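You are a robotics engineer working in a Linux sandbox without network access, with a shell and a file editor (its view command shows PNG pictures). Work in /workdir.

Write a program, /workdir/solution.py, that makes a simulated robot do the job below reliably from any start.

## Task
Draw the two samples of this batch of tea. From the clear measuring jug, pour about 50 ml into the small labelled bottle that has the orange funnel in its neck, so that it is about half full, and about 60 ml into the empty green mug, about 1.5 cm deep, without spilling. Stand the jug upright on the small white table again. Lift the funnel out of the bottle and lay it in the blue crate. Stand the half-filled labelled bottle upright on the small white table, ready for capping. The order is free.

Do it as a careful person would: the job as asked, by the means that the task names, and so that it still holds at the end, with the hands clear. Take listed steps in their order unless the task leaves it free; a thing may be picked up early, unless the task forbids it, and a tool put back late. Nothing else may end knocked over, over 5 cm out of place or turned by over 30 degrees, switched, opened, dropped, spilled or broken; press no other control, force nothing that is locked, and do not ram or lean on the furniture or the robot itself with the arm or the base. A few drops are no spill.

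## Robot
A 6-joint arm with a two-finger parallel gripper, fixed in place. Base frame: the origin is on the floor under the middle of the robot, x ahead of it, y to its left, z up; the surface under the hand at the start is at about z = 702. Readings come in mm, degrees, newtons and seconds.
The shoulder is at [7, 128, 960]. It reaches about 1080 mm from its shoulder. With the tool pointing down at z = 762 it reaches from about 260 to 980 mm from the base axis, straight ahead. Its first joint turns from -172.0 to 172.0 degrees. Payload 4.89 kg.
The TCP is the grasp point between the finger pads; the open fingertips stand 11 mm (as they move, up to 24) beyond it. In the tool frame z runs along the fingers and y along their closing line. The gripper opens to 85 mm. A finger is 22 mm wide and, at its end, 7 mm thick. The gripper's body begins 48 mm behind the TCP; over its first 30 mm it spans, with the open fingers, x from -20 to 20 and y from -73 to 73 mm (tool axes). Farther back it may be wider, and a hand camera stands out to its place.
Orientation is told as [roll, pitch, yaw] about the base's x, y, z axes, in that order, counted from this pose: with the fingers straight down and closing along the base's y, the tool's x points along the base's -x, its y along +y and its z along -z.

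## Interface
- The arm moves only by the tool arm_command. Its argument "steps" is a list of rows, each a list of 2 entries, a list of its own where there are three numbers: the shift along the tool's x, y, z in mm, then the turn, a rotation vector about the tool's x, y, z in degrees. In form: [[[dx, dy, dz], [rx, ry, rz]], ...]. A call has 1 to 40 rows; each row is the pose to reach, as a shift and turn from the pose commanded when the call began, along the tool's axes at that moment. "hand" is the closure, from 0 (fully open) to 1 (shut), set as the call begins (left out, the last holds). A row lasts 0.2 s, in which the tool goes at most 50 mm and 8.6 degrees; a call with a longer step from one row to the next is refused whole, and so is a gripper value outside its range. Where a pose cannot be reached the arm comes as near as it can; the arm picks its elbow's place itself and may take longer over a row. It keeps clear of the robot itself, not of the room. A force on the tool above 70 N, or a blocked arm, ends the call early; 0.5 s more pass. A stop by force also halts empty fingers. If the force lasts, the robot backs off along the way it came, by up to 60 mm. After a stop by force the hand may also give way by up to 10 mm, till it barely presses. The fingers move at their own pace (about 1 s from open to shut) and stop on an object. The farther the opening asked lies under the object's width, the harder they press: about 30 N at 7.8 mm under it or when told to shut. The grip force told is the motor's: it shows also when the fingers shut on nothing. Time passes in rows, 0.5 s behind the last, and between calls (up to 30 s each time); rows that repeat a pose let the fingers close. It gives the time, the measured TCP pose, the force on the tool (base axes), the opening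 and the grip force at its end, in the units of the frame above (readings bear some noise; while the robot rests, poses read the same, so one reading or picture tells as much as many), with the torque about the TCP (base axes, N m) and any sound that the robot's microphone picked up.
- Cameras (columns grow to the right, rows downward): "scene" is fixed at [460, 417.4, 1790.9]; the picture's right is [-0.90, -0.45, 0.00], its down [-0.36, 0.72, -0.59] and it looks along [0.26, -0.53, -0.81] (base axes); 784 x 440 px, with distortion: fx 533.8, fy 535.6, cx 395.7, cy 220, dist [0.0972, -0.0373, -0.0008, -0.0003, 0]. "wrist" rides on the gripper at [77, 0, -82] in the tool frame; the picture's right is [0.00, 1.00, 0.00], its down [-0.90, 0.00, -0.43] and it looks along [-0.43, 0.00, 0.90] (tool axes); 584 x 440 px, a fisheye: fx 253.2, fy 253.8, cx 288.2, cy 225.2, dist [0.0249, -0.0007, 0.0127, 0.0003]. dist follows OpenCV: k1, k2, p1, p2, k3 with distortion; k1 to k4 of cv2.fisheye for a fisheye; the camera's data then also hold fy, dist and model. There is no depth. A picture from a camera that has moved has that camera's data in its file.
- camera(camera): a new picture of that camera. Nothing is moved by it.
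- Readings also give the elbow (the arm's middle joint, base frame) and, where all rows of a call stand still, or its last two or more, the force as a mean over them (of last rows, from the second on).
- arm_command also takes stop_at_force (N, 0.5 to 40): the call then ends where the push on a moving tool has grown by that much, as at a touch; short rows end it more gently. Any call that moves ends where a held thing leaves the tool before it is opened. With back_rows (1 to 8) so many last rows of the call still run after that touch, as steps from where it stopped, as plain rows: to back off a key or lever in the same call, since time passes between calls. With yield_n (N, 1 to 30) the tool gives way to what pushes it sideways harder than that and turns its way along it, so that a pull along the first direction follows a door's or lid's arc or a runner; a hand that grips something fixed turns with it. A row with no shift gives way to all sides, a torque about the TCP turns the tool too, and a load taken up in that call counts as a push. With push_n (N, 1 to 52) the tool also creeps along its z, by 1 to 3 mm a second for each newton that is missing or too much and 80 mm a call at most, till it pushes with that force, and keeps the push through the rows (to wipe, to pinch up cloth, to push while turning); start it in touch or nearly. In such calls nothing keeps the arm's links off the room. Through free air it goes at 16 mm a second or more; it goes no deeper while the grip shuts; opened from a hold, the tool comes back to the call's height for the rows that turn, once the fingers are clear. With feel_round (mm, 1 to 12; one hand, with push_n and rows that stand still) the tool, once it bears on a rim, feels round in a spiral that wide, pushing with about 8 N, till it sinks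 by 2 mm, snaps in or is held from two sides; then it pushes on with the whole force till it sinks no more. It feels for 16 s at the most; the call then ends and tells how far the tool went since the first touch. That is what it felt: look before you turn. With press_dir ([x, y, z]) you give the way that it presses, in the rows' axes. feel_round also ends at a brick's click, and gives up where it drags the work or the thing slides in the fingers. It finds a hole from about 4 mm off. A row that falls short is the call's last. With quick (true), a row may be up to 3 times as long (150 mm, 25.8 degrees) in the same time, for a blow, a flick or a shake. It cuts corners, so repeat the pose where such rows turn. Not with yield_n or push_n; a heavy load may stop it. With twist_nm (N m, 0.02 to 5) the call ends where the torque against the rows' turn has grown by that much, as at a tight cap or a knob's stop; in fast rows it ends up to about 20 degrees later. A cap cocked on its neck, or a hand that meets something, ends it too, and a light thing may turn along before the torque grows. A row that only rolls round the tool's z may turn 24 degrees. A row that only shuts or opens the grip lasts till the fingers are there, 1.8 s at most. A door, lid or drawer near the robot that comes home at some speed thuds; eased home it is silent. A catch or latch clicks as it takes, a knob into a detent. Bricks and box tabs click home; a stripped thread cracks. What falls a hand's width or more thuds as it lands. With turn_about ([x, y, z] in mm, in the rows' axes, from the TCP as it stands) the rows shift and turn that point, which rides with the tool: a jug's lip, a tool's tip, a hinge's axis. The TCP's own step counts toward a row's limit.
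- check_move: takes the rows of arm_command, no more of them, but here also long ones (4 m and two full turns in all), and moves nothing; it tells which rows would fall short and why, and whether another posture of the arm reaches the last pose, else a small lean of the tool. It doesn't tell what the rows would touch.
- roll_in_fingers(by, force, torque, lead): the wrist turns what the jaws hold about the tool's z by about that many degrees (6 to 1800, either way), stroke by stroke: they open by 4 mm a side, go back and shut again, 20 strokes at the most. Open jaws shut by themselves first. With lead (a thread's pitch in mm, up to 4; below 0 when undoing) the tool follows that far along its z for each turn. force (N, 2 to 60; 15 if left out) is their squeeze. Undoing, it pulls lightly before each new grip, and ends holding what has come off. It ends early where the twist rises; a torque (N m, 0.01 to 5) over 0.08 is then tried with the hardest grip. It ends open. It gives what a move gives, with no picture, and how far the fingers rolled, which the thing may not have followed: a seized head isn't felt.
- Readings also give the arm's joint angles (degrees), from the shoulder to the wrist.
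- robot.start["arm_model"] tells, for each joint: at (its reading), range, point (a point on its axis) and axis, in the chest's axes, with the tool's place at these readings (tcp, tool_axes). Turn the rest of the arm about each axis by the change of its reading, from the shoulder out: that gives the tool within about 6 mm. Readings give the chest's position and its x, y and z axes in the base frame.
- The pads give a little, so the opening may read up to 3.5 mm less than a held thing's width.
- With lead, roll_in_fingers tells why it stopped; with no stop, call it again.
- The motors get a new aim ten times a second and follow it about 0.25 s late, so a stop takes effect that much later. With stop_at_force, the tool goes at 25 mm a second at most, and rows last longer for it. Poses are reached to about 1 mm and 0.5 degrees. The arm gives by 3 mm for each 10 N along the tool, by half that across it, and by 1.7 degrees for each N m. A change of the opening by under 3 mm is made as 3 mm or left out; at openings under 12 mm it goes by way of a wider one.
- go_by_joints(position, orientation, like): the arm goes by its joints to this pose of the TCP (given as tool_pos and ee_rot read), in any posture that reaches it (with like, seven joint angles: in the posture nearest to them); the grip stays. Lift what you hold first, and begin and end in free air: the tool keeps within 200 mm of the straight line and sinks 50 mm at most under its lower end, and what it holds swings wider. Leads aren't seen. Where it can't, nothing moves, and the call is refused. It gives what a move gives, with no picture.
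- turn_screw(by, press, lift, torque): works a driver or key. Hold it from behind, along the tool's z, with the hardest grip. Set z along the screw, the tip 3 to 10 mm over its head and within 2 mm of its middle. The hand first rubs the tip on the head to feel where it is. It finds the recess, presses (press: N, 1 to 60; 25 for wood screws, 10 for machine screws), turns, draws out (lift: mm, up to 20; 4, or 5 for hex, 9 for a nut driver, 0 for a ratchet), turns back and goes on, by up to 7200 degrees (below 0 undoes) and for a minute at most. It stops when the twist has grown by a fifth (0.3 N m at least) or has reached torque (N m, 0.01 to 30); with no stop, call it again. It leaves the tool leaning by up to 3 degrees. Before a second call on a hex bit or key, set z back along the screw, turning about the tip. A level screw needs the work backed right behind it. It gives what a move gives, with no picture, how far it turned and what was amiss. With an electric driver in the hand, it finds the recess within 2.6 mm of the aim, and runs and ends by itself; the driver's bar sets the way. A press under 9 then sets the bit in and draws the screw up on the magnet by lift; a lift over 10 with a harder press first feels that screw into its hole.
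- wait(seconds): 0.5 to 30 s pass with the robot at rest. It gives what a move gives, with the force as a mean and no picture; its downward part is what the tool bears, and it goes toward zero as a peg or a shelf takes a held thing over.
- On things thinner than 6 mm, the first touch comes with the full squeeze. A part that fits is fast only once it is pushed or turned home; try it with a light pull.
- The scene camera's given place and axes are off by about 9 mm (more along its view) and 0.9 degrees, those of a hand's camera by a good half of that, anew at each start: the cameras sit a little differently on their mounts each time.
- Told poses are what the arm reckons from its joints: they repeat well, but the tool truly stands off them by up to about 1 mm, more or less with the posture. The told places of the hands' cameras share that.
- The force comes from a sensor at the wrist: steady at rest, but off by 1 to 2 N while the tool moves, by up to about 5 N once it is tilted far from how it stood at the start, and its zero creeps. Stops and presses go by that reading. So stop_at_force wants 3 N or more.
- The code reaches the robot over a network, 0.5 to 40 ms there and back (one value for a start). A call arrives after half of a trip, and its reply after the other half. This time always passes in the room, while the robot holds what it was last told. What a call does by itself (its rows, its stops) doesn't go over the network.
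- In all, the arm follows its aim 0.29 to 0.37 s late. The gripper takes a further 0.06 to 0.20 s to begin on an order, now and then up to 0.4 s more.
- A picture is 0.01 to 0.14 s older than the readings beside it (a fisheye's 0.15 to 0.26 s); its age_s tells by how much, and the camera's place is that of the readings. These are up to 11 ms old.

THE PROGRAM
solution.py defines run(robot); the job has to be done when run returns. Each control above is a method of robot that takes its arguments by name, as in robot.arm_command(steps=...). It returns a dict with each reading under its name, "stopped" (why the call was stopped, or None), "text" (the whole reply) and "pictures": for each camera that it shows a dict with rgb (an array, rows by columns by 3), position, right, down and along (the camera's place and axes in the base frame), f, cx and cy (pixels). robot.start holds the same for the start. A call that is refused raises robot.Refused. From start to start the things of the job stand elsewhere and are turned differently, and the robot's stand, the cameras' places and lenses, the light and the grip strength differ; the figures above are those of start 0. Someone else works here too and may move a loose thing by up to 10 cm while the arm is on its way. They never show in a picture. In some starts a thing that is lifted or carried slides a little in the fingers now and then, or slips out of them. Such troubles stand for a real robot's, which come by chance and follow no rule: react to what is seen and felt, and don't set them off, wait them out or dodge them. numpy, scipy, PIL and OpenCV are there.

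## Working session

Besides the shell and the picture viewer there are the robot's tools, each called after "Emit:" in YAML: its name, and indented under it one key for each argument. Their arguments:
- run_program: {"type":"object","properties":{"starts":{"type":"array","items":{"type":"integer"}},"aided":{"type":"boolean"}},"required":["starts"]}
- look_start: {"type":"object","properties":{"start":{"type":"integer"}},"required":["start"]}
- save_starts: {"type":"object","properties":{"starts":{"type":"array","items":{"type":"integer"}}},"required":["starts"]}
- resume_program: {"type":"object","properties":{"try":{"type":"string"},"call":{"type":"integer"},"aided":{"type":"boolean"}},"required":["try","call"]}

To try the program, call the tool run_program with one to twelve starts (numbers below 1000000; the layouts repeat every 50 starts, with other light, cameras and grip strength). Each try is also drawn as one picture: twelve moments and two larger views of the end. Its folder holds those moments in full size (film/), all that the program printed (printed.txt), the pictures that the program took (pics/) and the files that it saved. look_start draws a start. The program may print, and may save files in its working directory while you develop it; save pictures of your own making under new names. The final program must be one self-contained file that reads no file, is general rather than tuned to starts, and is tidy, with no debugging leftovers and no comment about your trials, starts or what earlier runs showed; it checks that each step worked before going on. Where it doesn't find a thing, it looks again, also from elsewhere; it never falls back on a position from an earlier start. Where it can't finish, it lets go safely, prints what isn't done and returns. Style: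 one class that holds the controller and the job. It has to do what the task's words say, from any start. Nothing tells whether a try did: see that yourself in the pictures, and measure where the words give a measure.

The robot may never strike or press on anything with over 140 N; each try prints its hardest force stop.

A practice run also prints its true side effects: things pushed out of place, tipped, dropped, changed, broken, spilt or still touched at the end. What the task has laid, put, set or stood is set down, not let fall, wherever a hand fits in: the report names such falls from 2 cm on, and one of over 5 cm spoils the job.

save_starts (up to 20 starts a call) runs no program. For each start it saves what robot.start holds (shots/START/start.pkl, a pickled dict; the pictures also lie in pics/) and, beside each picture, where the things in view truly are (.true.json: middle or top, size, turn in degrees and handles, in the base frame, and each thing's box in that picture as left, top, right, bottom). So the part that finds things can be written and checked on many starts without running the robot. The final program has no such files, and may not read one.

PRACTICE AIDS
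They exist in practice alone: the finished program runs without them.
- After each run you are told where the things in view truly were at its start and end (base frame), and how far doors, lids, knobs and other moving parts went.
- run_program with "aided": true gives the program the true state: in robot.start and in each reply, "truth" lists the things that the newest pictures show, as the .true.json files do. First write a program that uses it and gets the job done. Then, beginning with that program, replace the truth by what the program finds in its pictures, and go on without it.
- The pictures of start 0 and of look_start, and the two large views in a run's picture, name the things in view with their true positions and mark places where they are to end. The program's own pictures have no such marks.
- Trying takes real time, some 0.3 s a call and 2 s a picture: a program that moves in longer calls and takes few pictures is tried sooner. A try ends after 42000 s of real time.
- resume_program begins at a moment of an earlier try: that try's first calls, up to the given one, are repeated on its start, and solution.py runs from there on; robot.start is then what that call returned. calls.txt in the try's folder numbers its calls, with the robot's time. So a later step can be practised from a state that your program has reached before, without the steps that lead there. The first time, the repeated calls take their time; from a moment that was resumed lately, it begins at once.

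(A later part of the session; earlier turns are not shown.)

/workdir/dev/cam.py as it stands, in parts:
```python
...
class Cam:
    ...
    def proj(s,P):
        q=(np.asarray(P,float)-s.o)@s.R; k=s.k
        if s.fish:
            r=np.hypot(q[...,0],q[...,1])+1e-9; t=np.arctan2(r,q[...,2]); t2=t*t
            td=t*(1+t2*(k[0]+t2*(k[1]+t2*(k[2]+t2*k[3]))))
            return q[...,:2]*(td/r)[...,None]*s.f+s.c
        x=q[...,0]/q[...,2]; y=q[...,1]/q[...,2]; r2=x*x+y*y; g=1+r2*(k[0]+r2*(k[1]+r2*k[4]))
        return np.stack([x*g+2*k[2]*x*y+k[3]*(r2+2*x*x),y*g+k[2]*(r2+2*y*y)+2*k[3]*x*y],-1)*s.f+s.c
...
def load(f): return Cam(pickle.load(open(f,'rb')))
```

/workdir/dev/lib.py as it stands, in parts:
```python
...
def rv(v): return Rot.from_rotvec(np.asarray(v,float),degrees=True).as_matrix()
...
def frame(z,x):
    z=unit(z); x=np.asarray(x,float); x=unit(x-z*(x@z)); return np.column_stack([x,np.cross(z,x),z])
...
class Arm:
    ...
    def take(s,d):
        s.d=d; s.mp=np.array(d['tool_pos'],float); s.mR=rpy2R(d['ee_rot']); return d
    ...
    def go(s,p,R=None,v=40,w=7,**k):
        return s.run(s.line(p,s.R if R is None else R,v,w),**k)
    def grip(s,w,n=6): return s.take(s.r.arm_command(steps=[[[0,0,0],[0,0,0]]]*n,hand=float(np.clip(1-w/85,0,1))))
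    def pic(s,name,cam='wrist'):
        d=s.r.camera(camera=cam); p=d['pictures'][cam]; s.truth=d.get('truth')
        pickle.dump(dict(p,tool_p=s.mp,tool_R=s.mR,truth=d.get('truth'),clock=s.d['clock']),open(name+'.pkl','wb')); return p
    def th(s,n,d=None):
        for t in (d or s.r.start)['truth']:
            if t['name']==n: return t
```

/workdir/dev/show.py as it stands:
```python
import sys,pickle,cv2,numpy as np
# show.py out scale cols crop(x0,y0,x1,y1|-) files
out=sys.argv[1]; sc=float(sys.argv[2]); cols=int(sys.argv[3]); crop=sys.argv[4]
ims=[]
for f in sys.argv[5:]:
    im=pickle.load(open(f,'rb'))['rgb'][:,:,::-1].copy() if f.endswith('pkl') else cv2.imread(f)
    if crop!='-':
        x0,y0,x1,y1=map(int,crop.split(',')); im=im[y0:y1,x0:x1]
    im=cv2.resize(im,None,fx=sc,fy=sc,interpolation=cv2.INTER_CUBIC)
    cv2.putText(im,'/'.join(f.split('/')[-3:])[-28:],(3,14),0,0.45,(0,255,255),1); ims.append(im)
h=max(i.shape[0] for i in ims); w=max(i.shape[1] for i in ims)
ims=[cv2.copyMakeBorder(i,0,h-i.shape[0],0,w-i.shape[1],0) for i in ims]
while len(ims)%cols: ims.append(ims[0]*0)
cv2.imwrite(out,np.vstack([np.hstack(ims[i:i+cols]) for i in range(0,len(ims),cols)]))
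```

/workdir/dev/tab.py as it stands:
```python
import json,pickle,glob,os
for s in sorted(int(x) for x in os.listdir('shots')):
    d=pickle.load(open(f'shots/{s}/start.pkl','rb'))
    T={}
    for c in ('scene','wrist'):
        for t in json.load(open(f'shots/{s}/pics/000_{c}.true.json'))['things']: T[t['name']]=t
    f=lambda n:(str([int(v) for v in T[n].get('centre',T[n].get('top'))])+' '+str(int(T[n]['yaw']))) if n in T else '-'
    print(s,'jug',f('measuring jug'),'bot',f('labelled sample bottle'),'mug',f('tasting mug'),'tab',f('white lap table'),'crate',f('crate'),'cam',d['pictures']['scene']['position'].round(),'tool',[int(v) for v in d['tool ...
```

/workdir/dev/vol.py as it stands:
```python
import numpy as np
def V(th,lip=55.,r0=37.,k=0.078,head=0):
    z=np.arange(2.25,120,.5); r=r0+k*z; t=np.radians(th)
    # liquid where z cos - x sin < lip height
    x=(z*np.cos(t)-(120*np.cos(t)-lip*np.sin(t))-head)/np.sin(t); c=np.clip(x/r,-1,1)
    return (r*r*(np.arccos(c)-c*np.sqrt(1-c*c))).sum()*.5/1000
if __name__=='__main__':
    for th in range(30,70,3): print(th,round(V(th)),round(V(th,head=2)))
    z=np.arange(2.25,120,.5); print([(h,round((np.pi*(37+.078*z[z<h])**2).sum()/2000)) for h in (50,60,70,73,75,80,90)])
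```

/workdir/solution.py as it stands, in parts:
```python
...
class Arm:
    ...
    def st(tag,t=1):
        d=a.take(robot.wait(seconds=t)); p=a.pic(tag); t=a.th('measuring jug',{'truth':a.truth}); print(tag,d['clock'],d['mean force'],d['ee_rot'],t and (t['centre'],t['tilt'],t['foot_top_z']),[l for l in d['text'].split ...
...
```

View /workdir/pics/a.png

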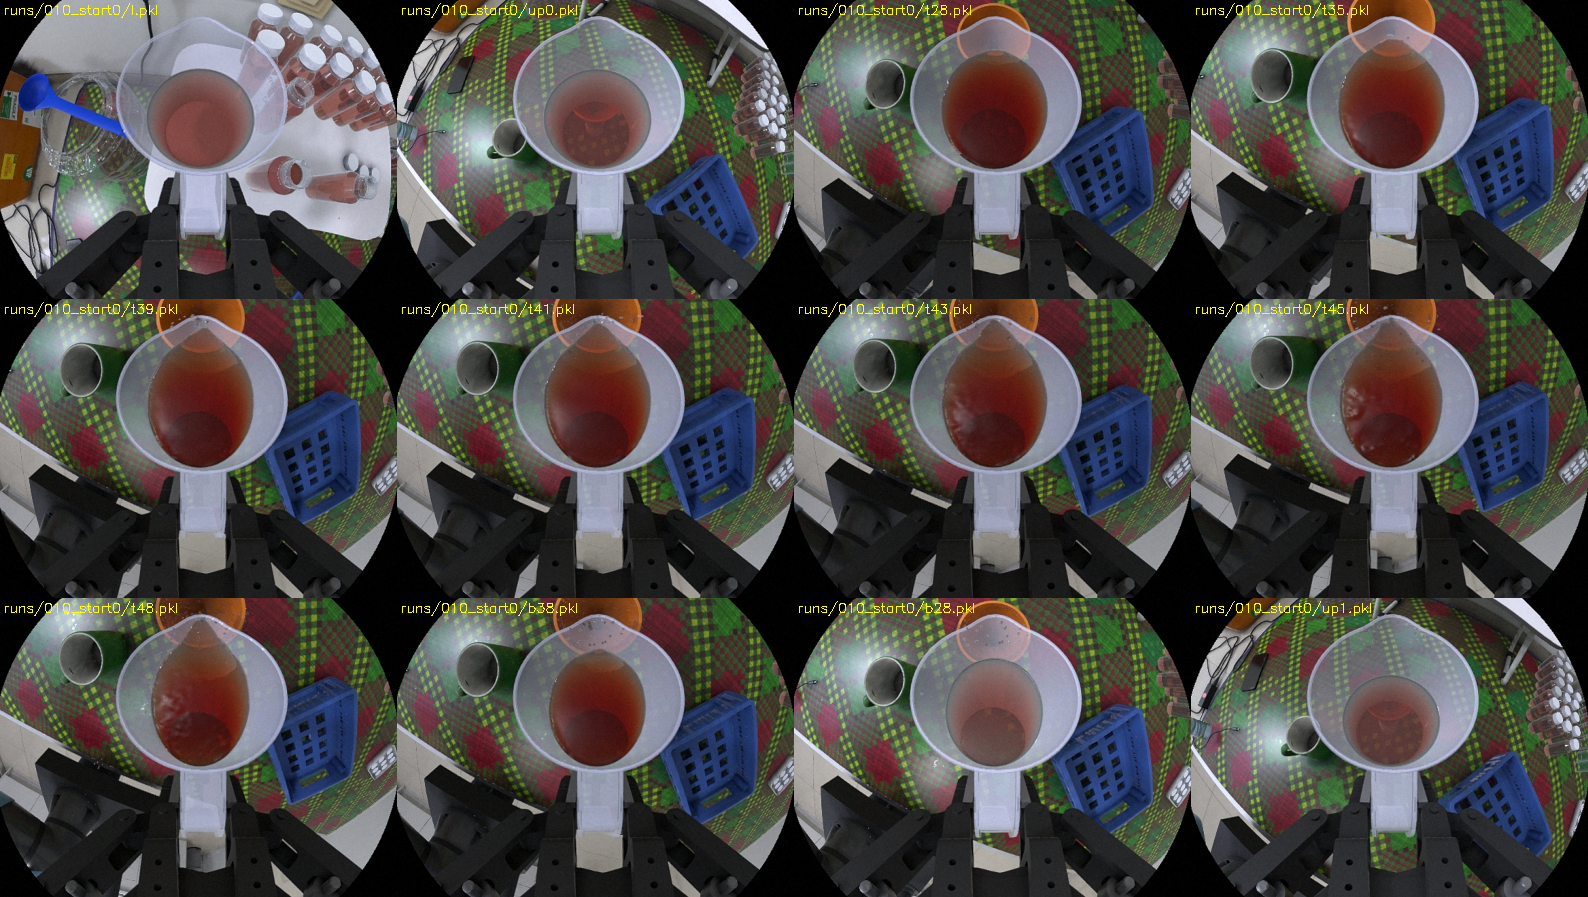

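View /workdir/pics/b.png

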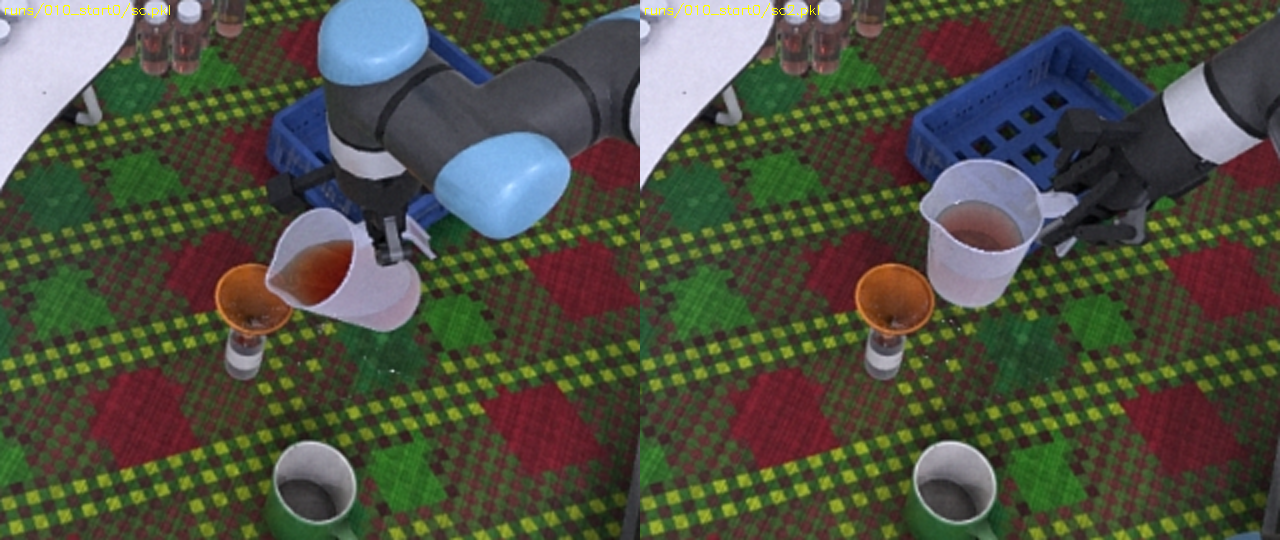

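```bash
cd /workdir; D=runs/010_start0; python3 dev/show.py pics/a.png 2 4 195,0,390,110 $D/{t35,t37,t38,t39,t40,t41,t42,t43,t45,t47,t48,b38}.pkl; python3 dev/show.py pics/b.png 5 2 420,240,570,370 $D/sc.pkl $D/sc2.pkl; ls $D/film
```

```text
00_0s.png
01_7s.png
02_18s.png
03_23s.png
04_37s.png
05_44s.png
06_56s.png
07_62s.png
08_75s.png
09_78s.png
10_88s.png
11_88s.png
```

View /workdir/pics/a.png

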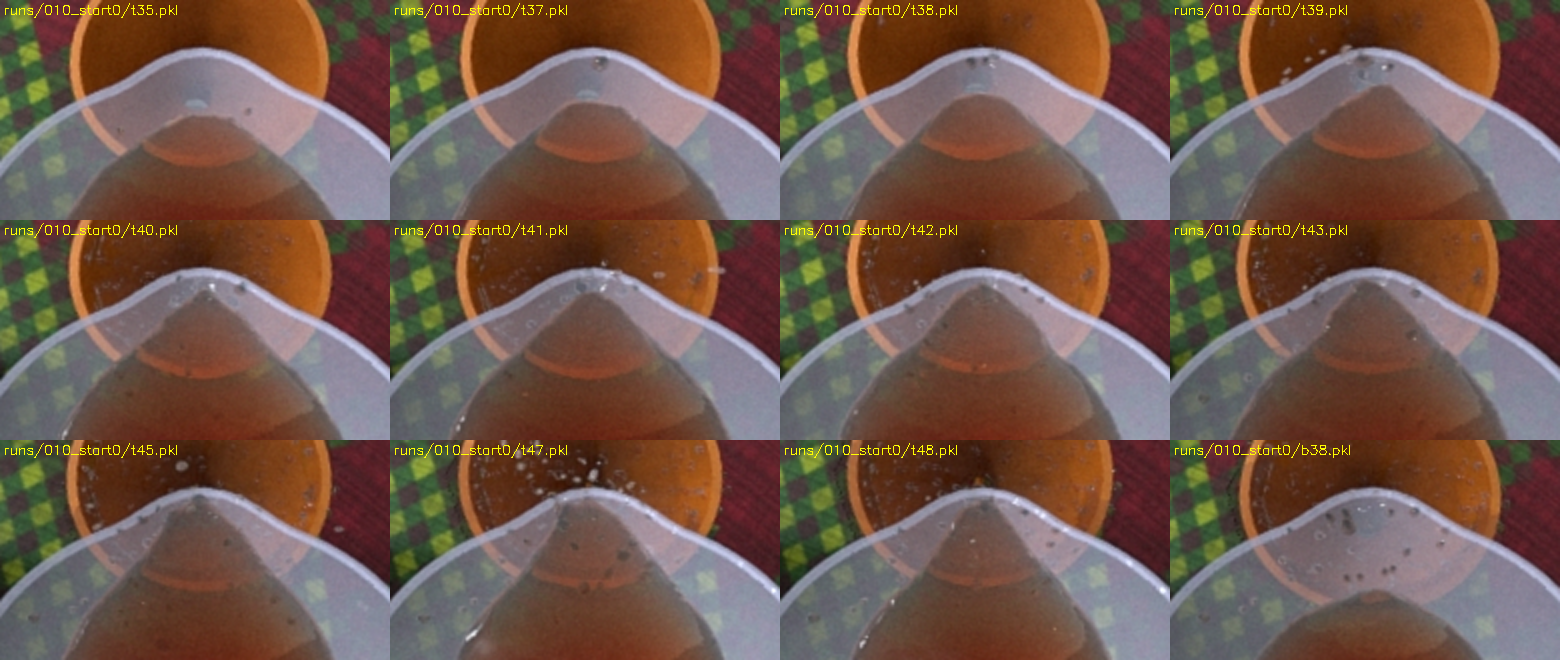

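View /workdir/pics/b.png

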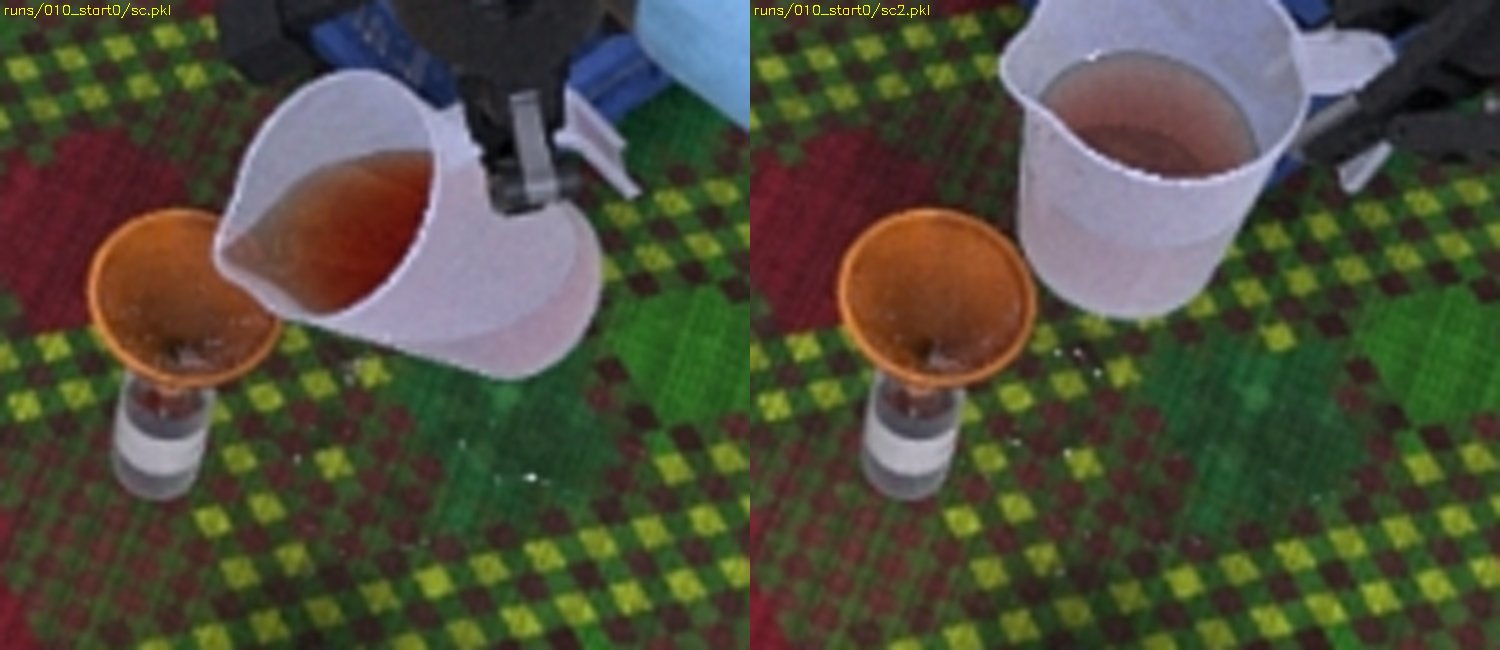

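```bash
cd /workdir; D=runs/010_start0; python3 -c "
import cv2;print(cv2.imread('$D/film/06_56s.png').shape, cv2.imread('$D/film.png').shape)"; ls -l --time-style=full-iso runs/*/solution.py runs/*/film.png | cut -c30-
```

```text
(400, 640, 3) (1000, 1280, 3)
856 1970-01-01 00:00:00.000000000 +0000 runs/004_start0/film.png
347 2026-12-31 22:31:56.806302605 +0000 runs/004_start0/solution.py
588 1970-01-01 00:00:00.000000000 +0000 runs/004_start17/film.png
347 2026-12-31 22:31:56.905275313 +0000 runs/004_start17/solution.py
607 1970-01-01 00:00:00.000000000 +0000 runs/005_start4/film.png
377 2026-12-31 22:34:39.228098072 +0000 runs/005_start4/solution.py
434 1970-01-01 00:00:00.000000000 +0000 runs/005_start5/film.png
377 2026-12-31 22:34:39.313403329 +0000 runs/005_start5/solution.py
500 1970-01-01 00:00:00.000000000 +0000 runs/006_start0/film.png
499 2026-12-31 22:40:51.891822114 +0000 runs/006_start0/solution.py
255 1970-01-01 00:00:00.000000000 +0000 runs/007_start0/film.png
010 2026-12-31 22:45:46.119042536 +0000 runs/007_start0/solution.py
988 1970-01-01 00:00:00.000000000 +0000 runs/008_start0/film.png
460 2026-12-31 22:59:25.304590785 +0000 runs/008_start0/solution.py
569 1970-01-01 00:00:00.000000000 +0000 runs/009_start3/film.png
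956 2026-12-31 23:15:31.013960302 +0000 runs/009_start3/solution.py
595 1970-01-01 00:00:00.000000000 +0000 runs/010_start0/film.png
052 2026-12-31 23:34:02.907322400 +0000 runs/010_start0/solution.py
```

View /workdir/runs/010_start0/film.png

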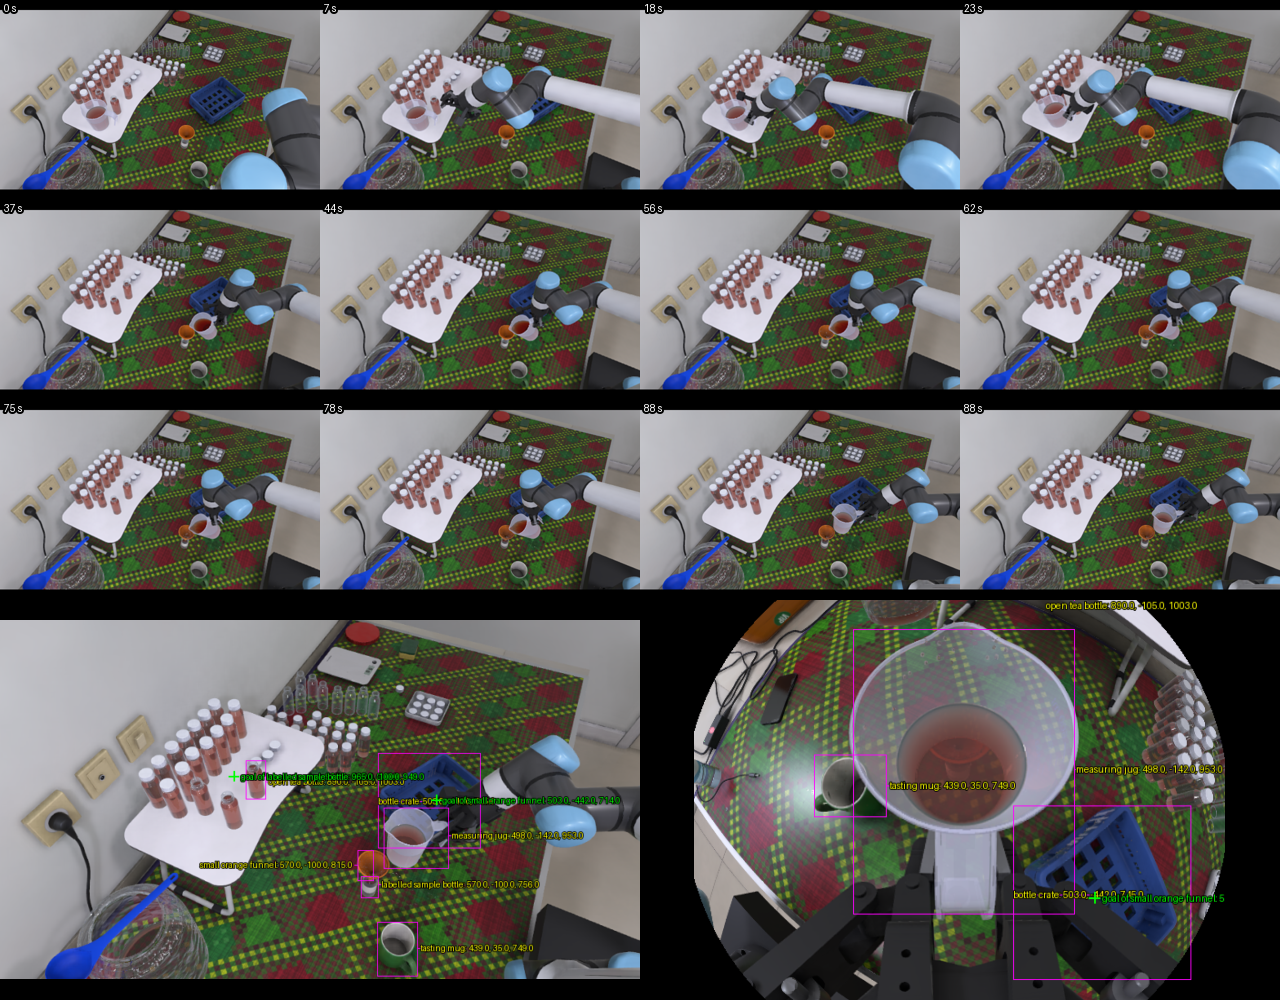

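```bash
cd /workdir; cat > dev/jug.py <<'E'
import sys; sys.path.insert(0,'/workdir/dev')
from cam import *
from lib import *
from scipy.ndimage import map_coordinates
from scipy.optimize import least_squares
def samp(g,uv): return map_coordinates(g,[uv[...,1],uv[...,0]],order=1,mode='nearest')
def white(c,s=0.7): return cv2.GaussianBlur(c.rgb.min(2).astype(np.float32),(0,0),s)
def normals(uv):
    t=np.gradient(uv,axis=0); n=np.stack([t[:,1],-t[:,0]],1); n/=np.linalg.norm(n,axis=1)[:,None]
    return n*np.sign(((uv-uv.mean(0))*n).sum())
def edges(g,uv,n,w,sign):
    o=np.arange(-w,w+.01,.5); pr=samp(g,uv[:,None]+n[:,None]*o[None,:,None]); d=sign*(pr[:,3:]-pr[:,:-3]); oo=(o[3:]+o[:-3])/2
    i=np.clip(d.argmax(1),1,d.shape[1]-2); k=np.arange(len(i)); a,b,c=d[k,i-1],d[k,i],d[k,i+1]
    off=oo[i]+.5*np.clip(.5*(a-c)/np.minimum(a-2*b+c,-1e-6),-1,1)
    return uv+n*off[:,None],b
def fit_rim(c,top,Q,free=True):
    g=white(c); an=np.radians(np.linspace(32,328,120)); ring=np.stack([49*np.cos(an),49*np.sin(an),0*an],1)
    x=np.zeros(5)
    pose=lambda x:(top+Q@x[:3],Q@rv([x[3],x[4],0]))
    for w in (12,6,3,2):
        t,R=pose(x); uv=c.proj(t+ring@R.T); n=normals(uv); e,s=edges(g,uv,n,w,-1); ok=s>np.percentile(s,25)
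        def f(x):
            t,R=pose(x); return np.r_[((c.proj(t+ring@R.T)-e)*n).sum(1)[ok],x[3:]*(0.01 if free else 100)]
        r=least_squares(f,x,loss='soft_l1',f_scale=.3); x=r.x
    return *pose(x),x,np.median(np.abs(r.fun)),e[ok]
RIN=lambda z:37+.078*z
def shore(top,R,h,an):
    # horizontal plane through the point of the axis at height h
    a=R[2]; k=a[0]*np.cos(an)+a[1]*np.sin(an); z=(h*a[2]-37*k)/(a[2]+.078*k); r=RIN(z)
    return top+np.stack([r*np.cos(an),r*np.sin(an),z-120],1)@R.T,z
def level(c,top,R):
    g=white(c); an=np.radians(np.linspace(-140,140,100)); hs=np.arange(25,100,.25); sc=[]
    for h in hs:
        uv=c.proj(shore(top,R,h,an)[0]); n=normals(uv); sc.append(np.median(samp(g,uv+n*1.5)-samp(g,uv-n*1.5)))
    h=hs[np.argmax(sc)]; x=np.array([h,0,0.])
    for w in (5,2.5):
        P=lambda x:c.proj(shore(top,R,x[0],an)[0]+R@[x[1],x[2],0])
        uv=P(x); n=normals(uv); e,s=edges(g,uv,n,w,1); ok=s>np.percentile(s,20)
        r=least_squares(lambda x:((P(x)-e)*n).sum(1)[ok],x,loss='soft_l1',f_scale=.3); x=r.x
    r1=least_squares(lambda y:((P([y[0],0,0])-e)*n).sum(1)[ok],[h],loss='soft_l1',f_scale=.3)
    return r1.x[0],np.median(np.abs(r1.fun)),x,np.median(np.abs(r.fun)),e[ok]
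def vol(h): return np.pi*(RIN(h)**3-RIN(2)**3)/(3*.078)/1000
def nominal(c,lean=35,r=67,z=97):
    l=np.radians(lean); t=np.array([np.sin(l),0,-np.cos(l)]); gR=frame(t,[1,0,0]); Q=c.p['tool_R']@gR.T
    return c.p['tool_p']+Q@[r,0,120-z],Q
if __name__=='__main__':
    ims=[]
    for f in sys.argv[1:]:
        c=load(f); top,Q=nominal(c); 
        for free in (True,False):
            t,R,x,e,E=fit_rim(c,top,Q,free); h,e1,y,e2,E2=level(c,t,R)
            print(f[-14:],x.round(2),round(e,2),'h',round(h,2),round(e1,2),'V',round(vol(h),1),'free',y.round(2),round(e2,2),round(vol(y[0]),1))
        im=cv2.resize(c.rgb[:,:,::-1],None,fx=2,fy=2,interpolation=cv2.INTER_CUBIC)
        for p in np.vstack([E,E2]): cv2.circle(im,tuple(int(v) for v in (p*2+.5).round()),1,(0,255,255),-1)
        ims.append(im[:560,320:880])
    cv2.imwrite('/workdir/pics/a.png',np.hstack(ims[:3]))
E
D=runs/010_start0; python3 dev/jug.py $D/{l,up0,up1,g,t28,b28,t35,b38}.pkl; grep -n "" $D/calls.txt | sed -n 8,26p
```

```text
0_start0/l.pkl [ 0.83 -2.51  1.3   7.96  4.95] 0.62 h 87.57 1.49 V 441.8 free [87.95 -1.28 -0.65] 0.86 444.1
0_start0/l.pkl [ 0.86 -3.05  8.27 -0.    0.  ] 0.4 h 76.0 0.09 V 373.4 free [ 7.591e+01  9.000e-02 -6.000e-02] 0.11 372.8
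start0/up0.pkl [ 0.87 -2.94  8.49 -0.07 -0.8 ] 0.08 h 75.29 0.09 V 369.3 free [ 7.529e+01 -1.000e-02 -3.000e-02] 0.07 369.3
start0/up0.pkl [ 1.01 -2.91  8.73 -0.   -0.  ] 0.18 h 75.39 0.22 V 369.9 free [75.1   0.41 -0.1 ] 0.07 368.2
start0/up1.pkl [ 1.01 -3.17  8.3  -0.06 -0.76] 0.07 h 63.41 0.09 V 302.2 free [6.342e+01 1.000e-02 4.000e-02] 0.07 302.2
start0/up1.pkl [ 1.15 -3.15  8.52 -0.   -0.  ] 0.18 h 63.62 0.29 V 303.3 free [ 6.325e+01  5.600e-01 -3.000e-02] 0.07 301.2
0_start0/g.pkl [ 1.22 -3.16  2.21  8.35  0.74] 0.62 h 65.95 2.2 V 316.3 free [66.43 -1.39 -1.55] 0.94 319.0
0_start0/g.pkl [ 1.05 -3.39  8.44 -0.    0.  ] 0.25 h 75.96 0.12 V 373.2 free [7.596e+01 5.000e-02 7.000e-02] 0.07 373.2
start0/t28.pkl [ 0.84 -3.37  7.6   0.07 -0.68] 0.07 h 73.73 0.29 V 360.3 free [ 7.366e+01  1.500e-01 -6.000e-02] 0.24 359.9
start0/t28.pkl [ 1.01 -3.35  7.76  0.   -0.  ] 0.16 h 73.48 0.4 V 358.9 free [ 7.335e+01  4.900e-01 -2.000e-02] 0.25 358.1
start0/b28.pkl [ 0.63 -3.08  8.11  0.1  -0.75] 0.07 h 63.69 0.19 V 303.7 free [ 6.36e+01  1.60e-01 -4.00e-02] 0.14 303.2
start0/b28.pkl [ 0.85 -3.04  8.27  0.   -0.  ] 0.15 h 63.49 0.43 V 302.6 free [63.2   0.64 -0.  ] 0.19 301.0
start0/t35.pkl [ 0.47 -3.26  7.92  0.08 -0.73] 0.08 h 72.83 0.36 V 355.1 free [ 7.284e+01 -2.600e-01 -4.000e-02] 0.3 355.2
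start0/t35.pkl [ 0.68 -3.23  8.08  0.   -0.  ] 0.15 h 72.34 0.35 V 352.3 free [7.232e+01 7.000e-02 1.000e-02] 0.32 352.2
start0/b38.pkl [ 0.8  -3.44  8.54  0.06 -0.8 ] 0.09 h 60.79 0.26 V 287.7 free [ 6.076e+01 -1.200e-01 -5.000e-02] 0.3 287.6
start0/b38.pkl [ 0.98 -3.41  8.74  0.   -0.  ] 0.2 h 60.31 0.39 V 285.1 free [ 6.023e+01  4.600e-01 -4.000e-02] 0.41 284.7
8:8 16.4 s arm_command
9:9 17.6 s arm_command
10:10 20.4 s arm_command
11:11 21.9 s wait
12:12 21.9 s camera
13:13 23.3 s arm_command
14:14 24.8 s wait
15:15 24.8 s camera
16:16 27.2 s arm_command
17:17 31.2 s arm_command
18:18 32.8 s wait
19:19 32.8 s camera
20:20 35.5 s arm_command
21:21 37.0 s wait
22:22 37.0 s camera
23:23 38.4 s arm_command
24:24 39.9 s wait
25:25 39.9 s camera
26:26 41.5 s arm_command
```

View /workdir/pics/a.png

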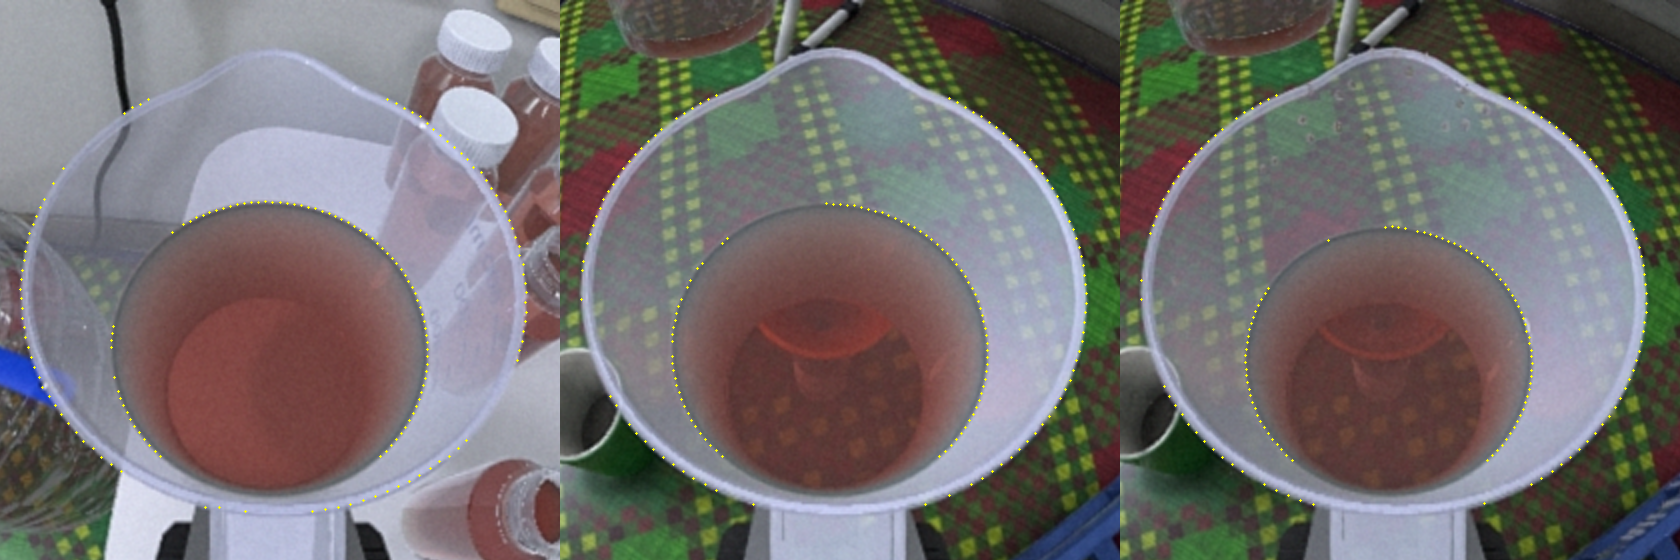

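```bash
cd /workdir; cat > dev/mk.sh <<'E'
#!/bin/bash
# concatenates the dev helpers and an experiment into solution.py
cd /workdir
{ cat dev/lib.py dev/cam.py; sed -n '/^from scipy.ndimage/,/^if __name__/p' dev/jug.py | grep -v '^if __name__'; sed -n '1,/^if __name__/p' dev/vol.py | grep -v '^if __name__'; cat "$@"; } > solution.py
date
E
chmod +x dev/mk.sh
cat > dev/pour.py <<'E'
Z=np.array([0,0,1.])
def Vinv(v):
    t=np.arange(20,75,.5); return float(np.interp(-v,[-V(x) for x in t],t))
class Ex(Arm):
    def take_jug(a):
        j=a.th('measuring jug'); J=np.array(j['centre']); yaw=j['yaw']
        u=np.array([np.cos(np.radians(yaw)),np.sin(np.radians(yaw)),0]); C=np.array([J[0],J[1],949.])+u*18.5
        lean=35; t=u*np.sin(np.radians(lean))-Z*np.cos(np.radians(lean)); R=frame(t,u); P=C-u*65+Z*97
        a.go(np.array([640,J[1],1200.]),frame(t,-u)@rv([0,0,60]),v=48,w=8.4); a.go(a.p,R,w=23,hand=.45)
        a.go(P-t*60,R); a.go(P-u*8,R,v=15); a.grip(28,3); a.go(P,R,v=3); a.grip(0,4)
        a.go(P+Z*30,v=8); a.go(a.p-u*170,v=20)
    def pose(a,L,yaw,th):
        l=np.radians(35); gR=frame([np.sin(l),0,-np.cos(l)],[1,0,0]); gp=np.array([-68-56,0,-23.])
        Q=rv([0,0,yaw])@rv([0,th,0]); return np.asarray(L,float)+Q@gp,Q@gR
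    def meas(a,tag,t=1.5):
        a.take(a.r.wait(seconds=t)); p=a.pic(tag); c=Cam(dict(p,tool_p=a.mp,tool_R=a.mR)); top,Q=nominal(c); top=top+Q@[0,0,4]
        t,R,x,e,E=fit_rim(c,top,Q); h,e1,y,e2,E2=level(c,t,R); print(tag,a.d['clock'],x.round(1),'V',round(vol(h),1),round(e,2),round(e1,2)); return vol(h)
    def pour(a,T,py,d,hz,amount,over,rate,hold,back=8,tag=''):
        e=np.array([np.cos(np.radians(py)),np.sin(np.radians(py)),0]); L=np.asarray(T,float)-e*d+Z*hz
        a.go(*a.pose(L+Z*125,py,0),v=20,w=3); v0=a.meas(tag+'up0')
        t0=Vinv(v0)-7; t1=Vinv(v0-amount)+over
        a.go(*a.pose(L+Z*25,py,t0-6),v=10,w=2); a.go(*a.pose(L+Z*4,py,t0),v=5,w=1.5); a.take(a.r.wait(seconds=1)); a.pic(tag+'pre')
        n=int(np.ceil((t1-t0)/rate/.2)); ths=list(np.linspace(t0,t1,n+1)[1:])+[t1]*int(round(hold/.2)); t2=t0-3
        m=int(np.ceil((t1-t2)/back)); ths+=list(np.linspace(t1,t2,m+1)[1:])
        a.run([a.pose(L+Z*max(0,(t0+4-th)),py,th) for th in ths]); a.pic(tag+'post'); a.take(a.r.wait(seconds=2)); a.pic(tag+'post2')
        a.go(*a.pose(L+Z*25,py,t0-6),v=10,w=2); a.go(*a.pose(L+Z*125,py,0),v=12,w=2.5); v1=a.meas(tag+'up1'); print('POURED',round(v0-v1,1),'angles',round(t0,1),round(t1,1))
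E
cat > dev/e6.py <<'E'
def run(robot):
    a=Ex(robot); F=a.th('small orange funnel')['centre']; M=a.th('tasting mug')['centre']
    key={439:0,349:1,306:2,465:3}[int(M[0])]
    a.take_jug()
    if key==0: a.pour([F[0],F[1],853],30,10,28,50,3,20,1.2)
    if key==1: a.pour([F[0],F[1],853],30,18,16,50,3,20,1.2)
    if key==2: a.pour([F[0],F[1],853],30,10,24,50,4,7,0.4)
    if key==3: a.pour([M[0],M[1],797],70,10,25,60,3,20,1.2)
E
dev/mk.sh dev/pour.py dev/e6.py
```

```text
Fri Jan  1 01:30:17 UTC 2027
```

Emit:
run_program:
  starts: [0,1,2,9]
  aided: true

```text
start 0: the program ran to its end; ended at 40 s after 24 calls; force stops 0; side effects: jug is still touched; picture: runs/011_start0/film.png
truly, at the start (base frame, mm): measuring jug middle [907.0, 81.0, 1009.0], turned 10.0 degrees; labelled sample bottle middle [570.0, -100.0, 756.0], turned -90.0 degrees; tasting mug middle [439.0, 35.0, 749.0], turned 146.0 degrees; white lap table top [965.0, -100.0, 949.0], turned -90.0 degrees; small orange funnel middle [570.0, -100.0, 815.0], turned -90.0 degrees; crate top [503.0, -442.0, 714.0], turned 62.0 degrees; blue bottle cap middle [256.0, 474.0, 862.0], turned -70.0 degrees
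truly, at the end (base frame, mm): measuring jug middle [497.0, -142.0, 945.0], turned 30.0 degrees; labelled sample bottle middle [570.0, -100.0, 756.0], turned -90.0 degrees; tasting mug middle [439.0, 35.0, 749.0], turned 146.0 degrees; white lap table top [965.0, -100.0, 949.0], turned -90.0 degrees; small orange funnel middle [570.0, -100.0, 815.0], turned -90.0 degrees; crate top [503.0, -442.0, 714.0], turned 62.0 degrees; bottle crate middle [503.0, -442.0, 745.0], turned 62.0 degrees; open tea bottle middle [890.0, -105.0, 1003.0], turned 50.0 degrees
up0 21.7 [ 0.9 -3.3  3.8  0.  -0.6] V 369.2 0.07 0.1
up1 39.7 [ 1.  -2.9  3.8 -0.  -0.6] V 329.2 0.08 0.11
POURED 40.0 angles 32.8 48.1

start 1: the program ran to its end; ended at 42 s after 24 calls; force stops 0; side effects: jug is still touched; picture: runs/011_start1/film.png
truly, at the start (base frame, mm): measuring jug middle [907.0, 81.0, 1009.0], turned 10.0 degrees; labelled sample bottle middle [570.0, -100.0, 756.0], turned -90.0 degrees; tasting mug middle [349.0, -39.0, 749.0], turned 109.0 degrees; white lap table top [965.0, -100.0, 949.0], turned -90.0 degrees; small orange funnel middle [570.0, -100.0, 815.0], turned -90.0 degrees; crate top [526.0, -325.0, 714.0], turned -86.0 degrees
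truly, at the end (base frame, mm): measuring jug middle [488.0, -148.0, 929.0], turned 30.0 degrees; labelled sample bottle middle [570.0, -99.0, 756.0], turned -90.0 degrees; tasting mug middle [349.0, -39.0, 749.0], turned 109.0 degrees; white lap table top [965.0, -100.0, 949.0], turned -90.0 degrees; small orange funnel middle [570.0, -99.0, 815.0], turned -90.0 degrees; crate top [526.0, -325.0, 714.0], turned -86.0 degrees; bottle crate middle [526.0, -325.0, 745.0], turned -86.0 degrees; open tea bottle middle [890.0, -105.0, 1003.0], turned 50.0 degrees
up0 23.0 [-4.4  3.8  4.   0.2 -0.3] V 368.3 0.09 0.15
up1 41.9 [-2.1  3.6 -1.5  0.2  3.1] V 329.1 0.08 0.12
POURED 39.3 angles 32.9 48.2

start 2: the program ran to its end; ended at 42 s after 24 calls; force stops 0; side effects: jug is still touched; picture: runs/011_start2/film.png
truly, at the start (base frame, mm): measuring jug middle [907.0, 131.0, 1009.0], turned 10.0 degrees; labelled sample bottle middle [570.0, -50.0, 756.0], turned -90.0 degrees; tasting mug middle [306.0, 158.0, 749.0], turned 54.0 degrees; white lap table top [965.0, -50.0, 949.0], turned -90.0 degrees; small orange funnel middle [570.0, -50.0, 815.0], turned -90.0 degrees; crate top [368.0, -170.0, 714.0], turned 70.0 degrees
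truly, at the end (base frame, mm): measuring jug middle [497.0, -93.0, 942.0], turned 30.0 degrees; labelled sample bottle middle [570.0, -50.0, 756.0], turned -90.0 degrees; tasting mug middle [306.0, 158.0, 749.0], turned 54.0 degrees; white lap table top [965.0, -50.0, 949.0], turned -90.0 degrees; small orange funnel middle [570.0, -50.0, 815.0], turned -88.0 degrees; crate top [368.0, -170.0, 714.0], turned 70.0 degrees; bottle crate middle [368.0, -170.0, 745.0], turned 70.0 degrees; open tea bottle middle [890.0, -55.0, 1003.0], turned 50.0 degrees
up0 22.9 [-5.7 -1.1 -1.1 -0.3 -0.5] V 369.2 0.07 0.19
up1 42.4 [-5.5 -0.8 -1.  -0.3 -0.5] V 332.6 0.08 0.16
POURED 36.5 angles 32.8 49.1

start 9: the program ran to its end; ended at 40 s after 24 calls; force stops 0; side effects: jug is still touched; picture: runs/011_start9/film.png
truly, at the start (base frame, mm): measuring jug middle [907.0, 131.0, 1009.0], turned 10.0 degrees; labelled sample bottle middle [570.0, -50.0, 756.0], turned -90.0 degrees; tasting mug middle [465.0, 150.0, 749.0], turned -29.0 degrees; white lap table top [965.0, -50.0, 949.0], turned -90.0 degrees; small orange funnel middle [570.0, -50.0, 815.0], turned -90.0 degrees; crate top [391.0, -375.0, 714.0], turned -69.0 degrees; open tea bottle middle [892.0, 45.0, 1003.0], turned -20.0 degrees; open tea bottle middle [890.0, -55.0, 1003.0], turned 50.0 degrees
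truly, at the end (base frame, mm): measuring jug middle [436.0, 70.0, 886.0], turned 70.0 degrees; labelled sample bottle middle [570.0, -50.0, 756.0], turned -90.0 degrees; tasting mug middle [465.0, 150.0, 749.0], turned -29.0 degrees; white lap table top [965.0, -50.0, 949.0], turned -90.0 degrees; small orange funnel middle [570.0, -50.0, 815.0], turned -90.0 degrees; crate top [391.0, -375.0, 714.0], turned -69.0 degrees; barrel plug middle [343.0, 368.0, 707.0], turned -65.0 degrees; bottle crate middle [391.0, -375.0, 745.0], turned -69.0 degrees
up0 22.2 [-1.6  0.8 -5.8  0.4 -0.6] V 369.8 0.08 0.13
up1 40.4 [-1.7  0.8 -5.7  0.5 -0.7] V 321.6 0.08 0.11
POURED 48.3 angles 32.8 49.0
```

```bash
cd /workdir; python3 dev/show.py pics/a.png 1.6 4 170,0,410,170 runs/011_start{0,1,2,9}/pre.pkl runs/011_start{0,1,2,9}/post.pkl runs/011_start{0,1,2,9}/post2.pkl; for s in 1 2; do python3 - <<E
import sys; sys.path.insert(0,'dev')
from jug import *
for n in ('up0','pre','post','post2','up1'):
    c=load('runs/011_start$s/%s.pkl'%n); top,Q=nominal(c); t,R,x,e,E=fit_rim(c,top+Q@[0,0,4],Q); print($s,n,x.round(1),round(e,2),[ (t['centre'],t['tilt']) for t in c.p['truth'] if t['name'] in('small orange funnel','measuring jug')])
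E
done
```

```text
1 up0 [-4.4  3.8  4.   0.2 -0.3] 0.09 [([490.0, -146.0, 933.0], 0), ([570.0, -100.0, 815.0], 0)]
1 pre [-4.6  3.8  3.6  0.1 -0.3] 0.08 [([472.0, -157.0, 862.0], 33), ([570.0, -100.0, 815.0], 0)]
1 post [-4.2  4.1  3.7  0.  -0.3] 0.09 [([472.0, -157.0, 861.0], 30), ([570.0, -99.0, 815.0], 4)]
1 post2 [-4.5  3.9  3.5  0.1 -0.3] 0.09 [([472.0, -157.0, 861.0], 30), ([570.0, -99.0, 815.0], 4)]
1 up1 [-2.1  3.6 -1.5  0.2  3.1] 0.08 [([488.0, -148.0, 929.0], 4), ([570.0, -99.0, 815.0], 4)]
2 up0 [-5.7 -1.1 -1.1 -0.3 -0.5] 0.07 [([497.0, -92.0, 942.0], 0), ([570.0, -50.0, 815.0], 0)]
2 pre [-5.9 -0.9 -0.9 -0.5 -0.5] 0.09 [([479.0, -102.0, 871.0], 33), ([570.0, -50.0, 815.0], 0)]
2 post [-6.3 -1.1 -0.9 -0.4 -0.6] 0.08 [([480.0, -102.0, 869.0], 30), ([570.0, -50.0, 815.0], 3)]
2 post2 [-6.2 -1.2 -0.9 -0.4 -0.6] 0.08 [([480.0, -102.0, 869.0], 30), ([570.0, -50.0, 815.0], 3)]
2 up1 [-5.5 -0.8 -1.  -0.3 -0.5] 0.08 [([497.0, -93.0, 942.0], 0), ([570.0, -50.0, 815.0], 3)]
```

View /workdir/pics/a.png

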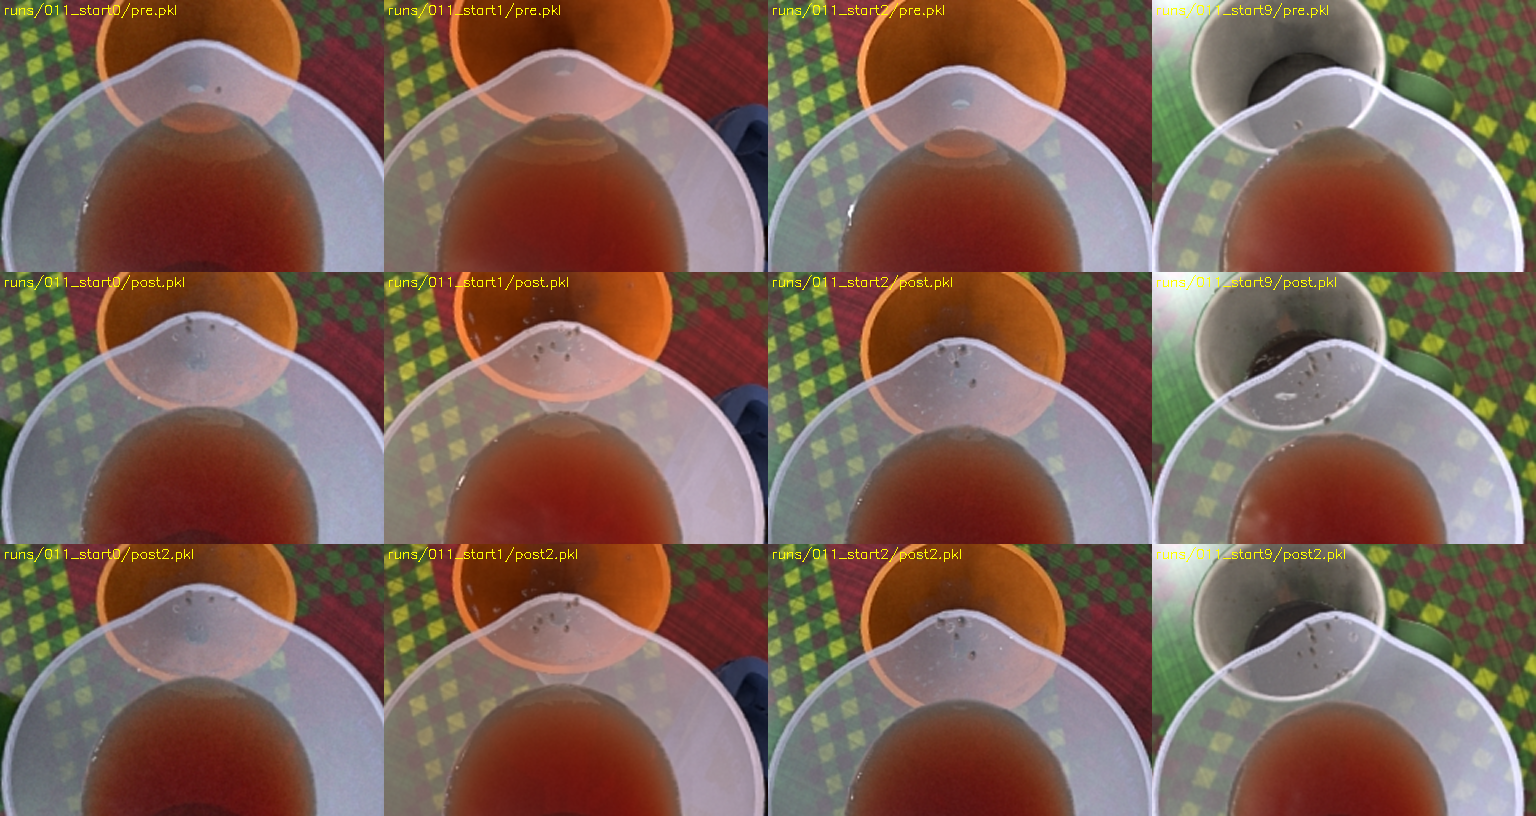

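```bash
cd /workdir
cat > dev/e7.py <<'E'
Z=np.array([0,0,1.])
def hd(h): return np.array([np.cos(np.radians(h)),np.sin(np.radians(h)),0])
def ori(h,l): return frame(hd(h)*np.sin(np.radians(l))-Z*np.cos(np.radians(l)),hd(h))
def run(robot):
    a=Arm(robot); st=[180,0]
    def mv(p,h,l):
        p=np.array(p,float); n=int(max(np.linalg.norm(p-a.p)/45,np.hypot(h-st[0],l-st[1])/7,1))+1
        a.run([(a.p+(p-a.p)*k/n,ori(st[0]+(h-st[0])*k/n,st[1]+(l-st[1])*k/n)) for k in range(1,n+1)]+[(p,ori(h,l))]); st[:]=h,l
        for t in a.d['truth']:
            o=a.th(t['name'])
            if o and t['name'] in ('measuring jug','tasting mug','small orange funnel','crate') and np.abs(np.subtract(o.get('centre',o.get('top')),t.get('centre',t.get('top')))).max()>3: print('MOVED',a.d['clock'],t['name'],t.get('centre',t.get('top')),t['yaw'])
    pickle.dump(dict(robot.start['pictures']['wrist'],tool_p=a.mp,tool_R=a.mR,truth=robot.start['truth']),open('v0.pkl','wb'))
    j=a.th('measuring jug'); C=np.array([*j['centre'][:2],949])+hd(j['yaw'])*18.5
    mv([480,-150,1060],180,12); a.pic('v1')
    mv([540,-120,1060],100,10); a.pic('v2')
    mv([620,30,1150],20,38); a.pic('v3')
    mv(C-hd(15)*115+Z*185,15,40); a.pic('jug')
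    mv(C-hd(15)*95+Z*150,15,35); a.pic('jug2')
    T=np.array([C[0]-130,j['centre'][1]-330,1150]); mv(T,0,40); a.pic('tab')
    F=np.array(a.th('small orange funnel')['centre'])
    mv(F+[0,0,250],90,10); mv(F+[-30,0,130],180,-20); a.pic('fun')
E
dev/mk.sh dev/e7.py
```

```text
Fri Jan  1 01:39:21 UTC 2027
```

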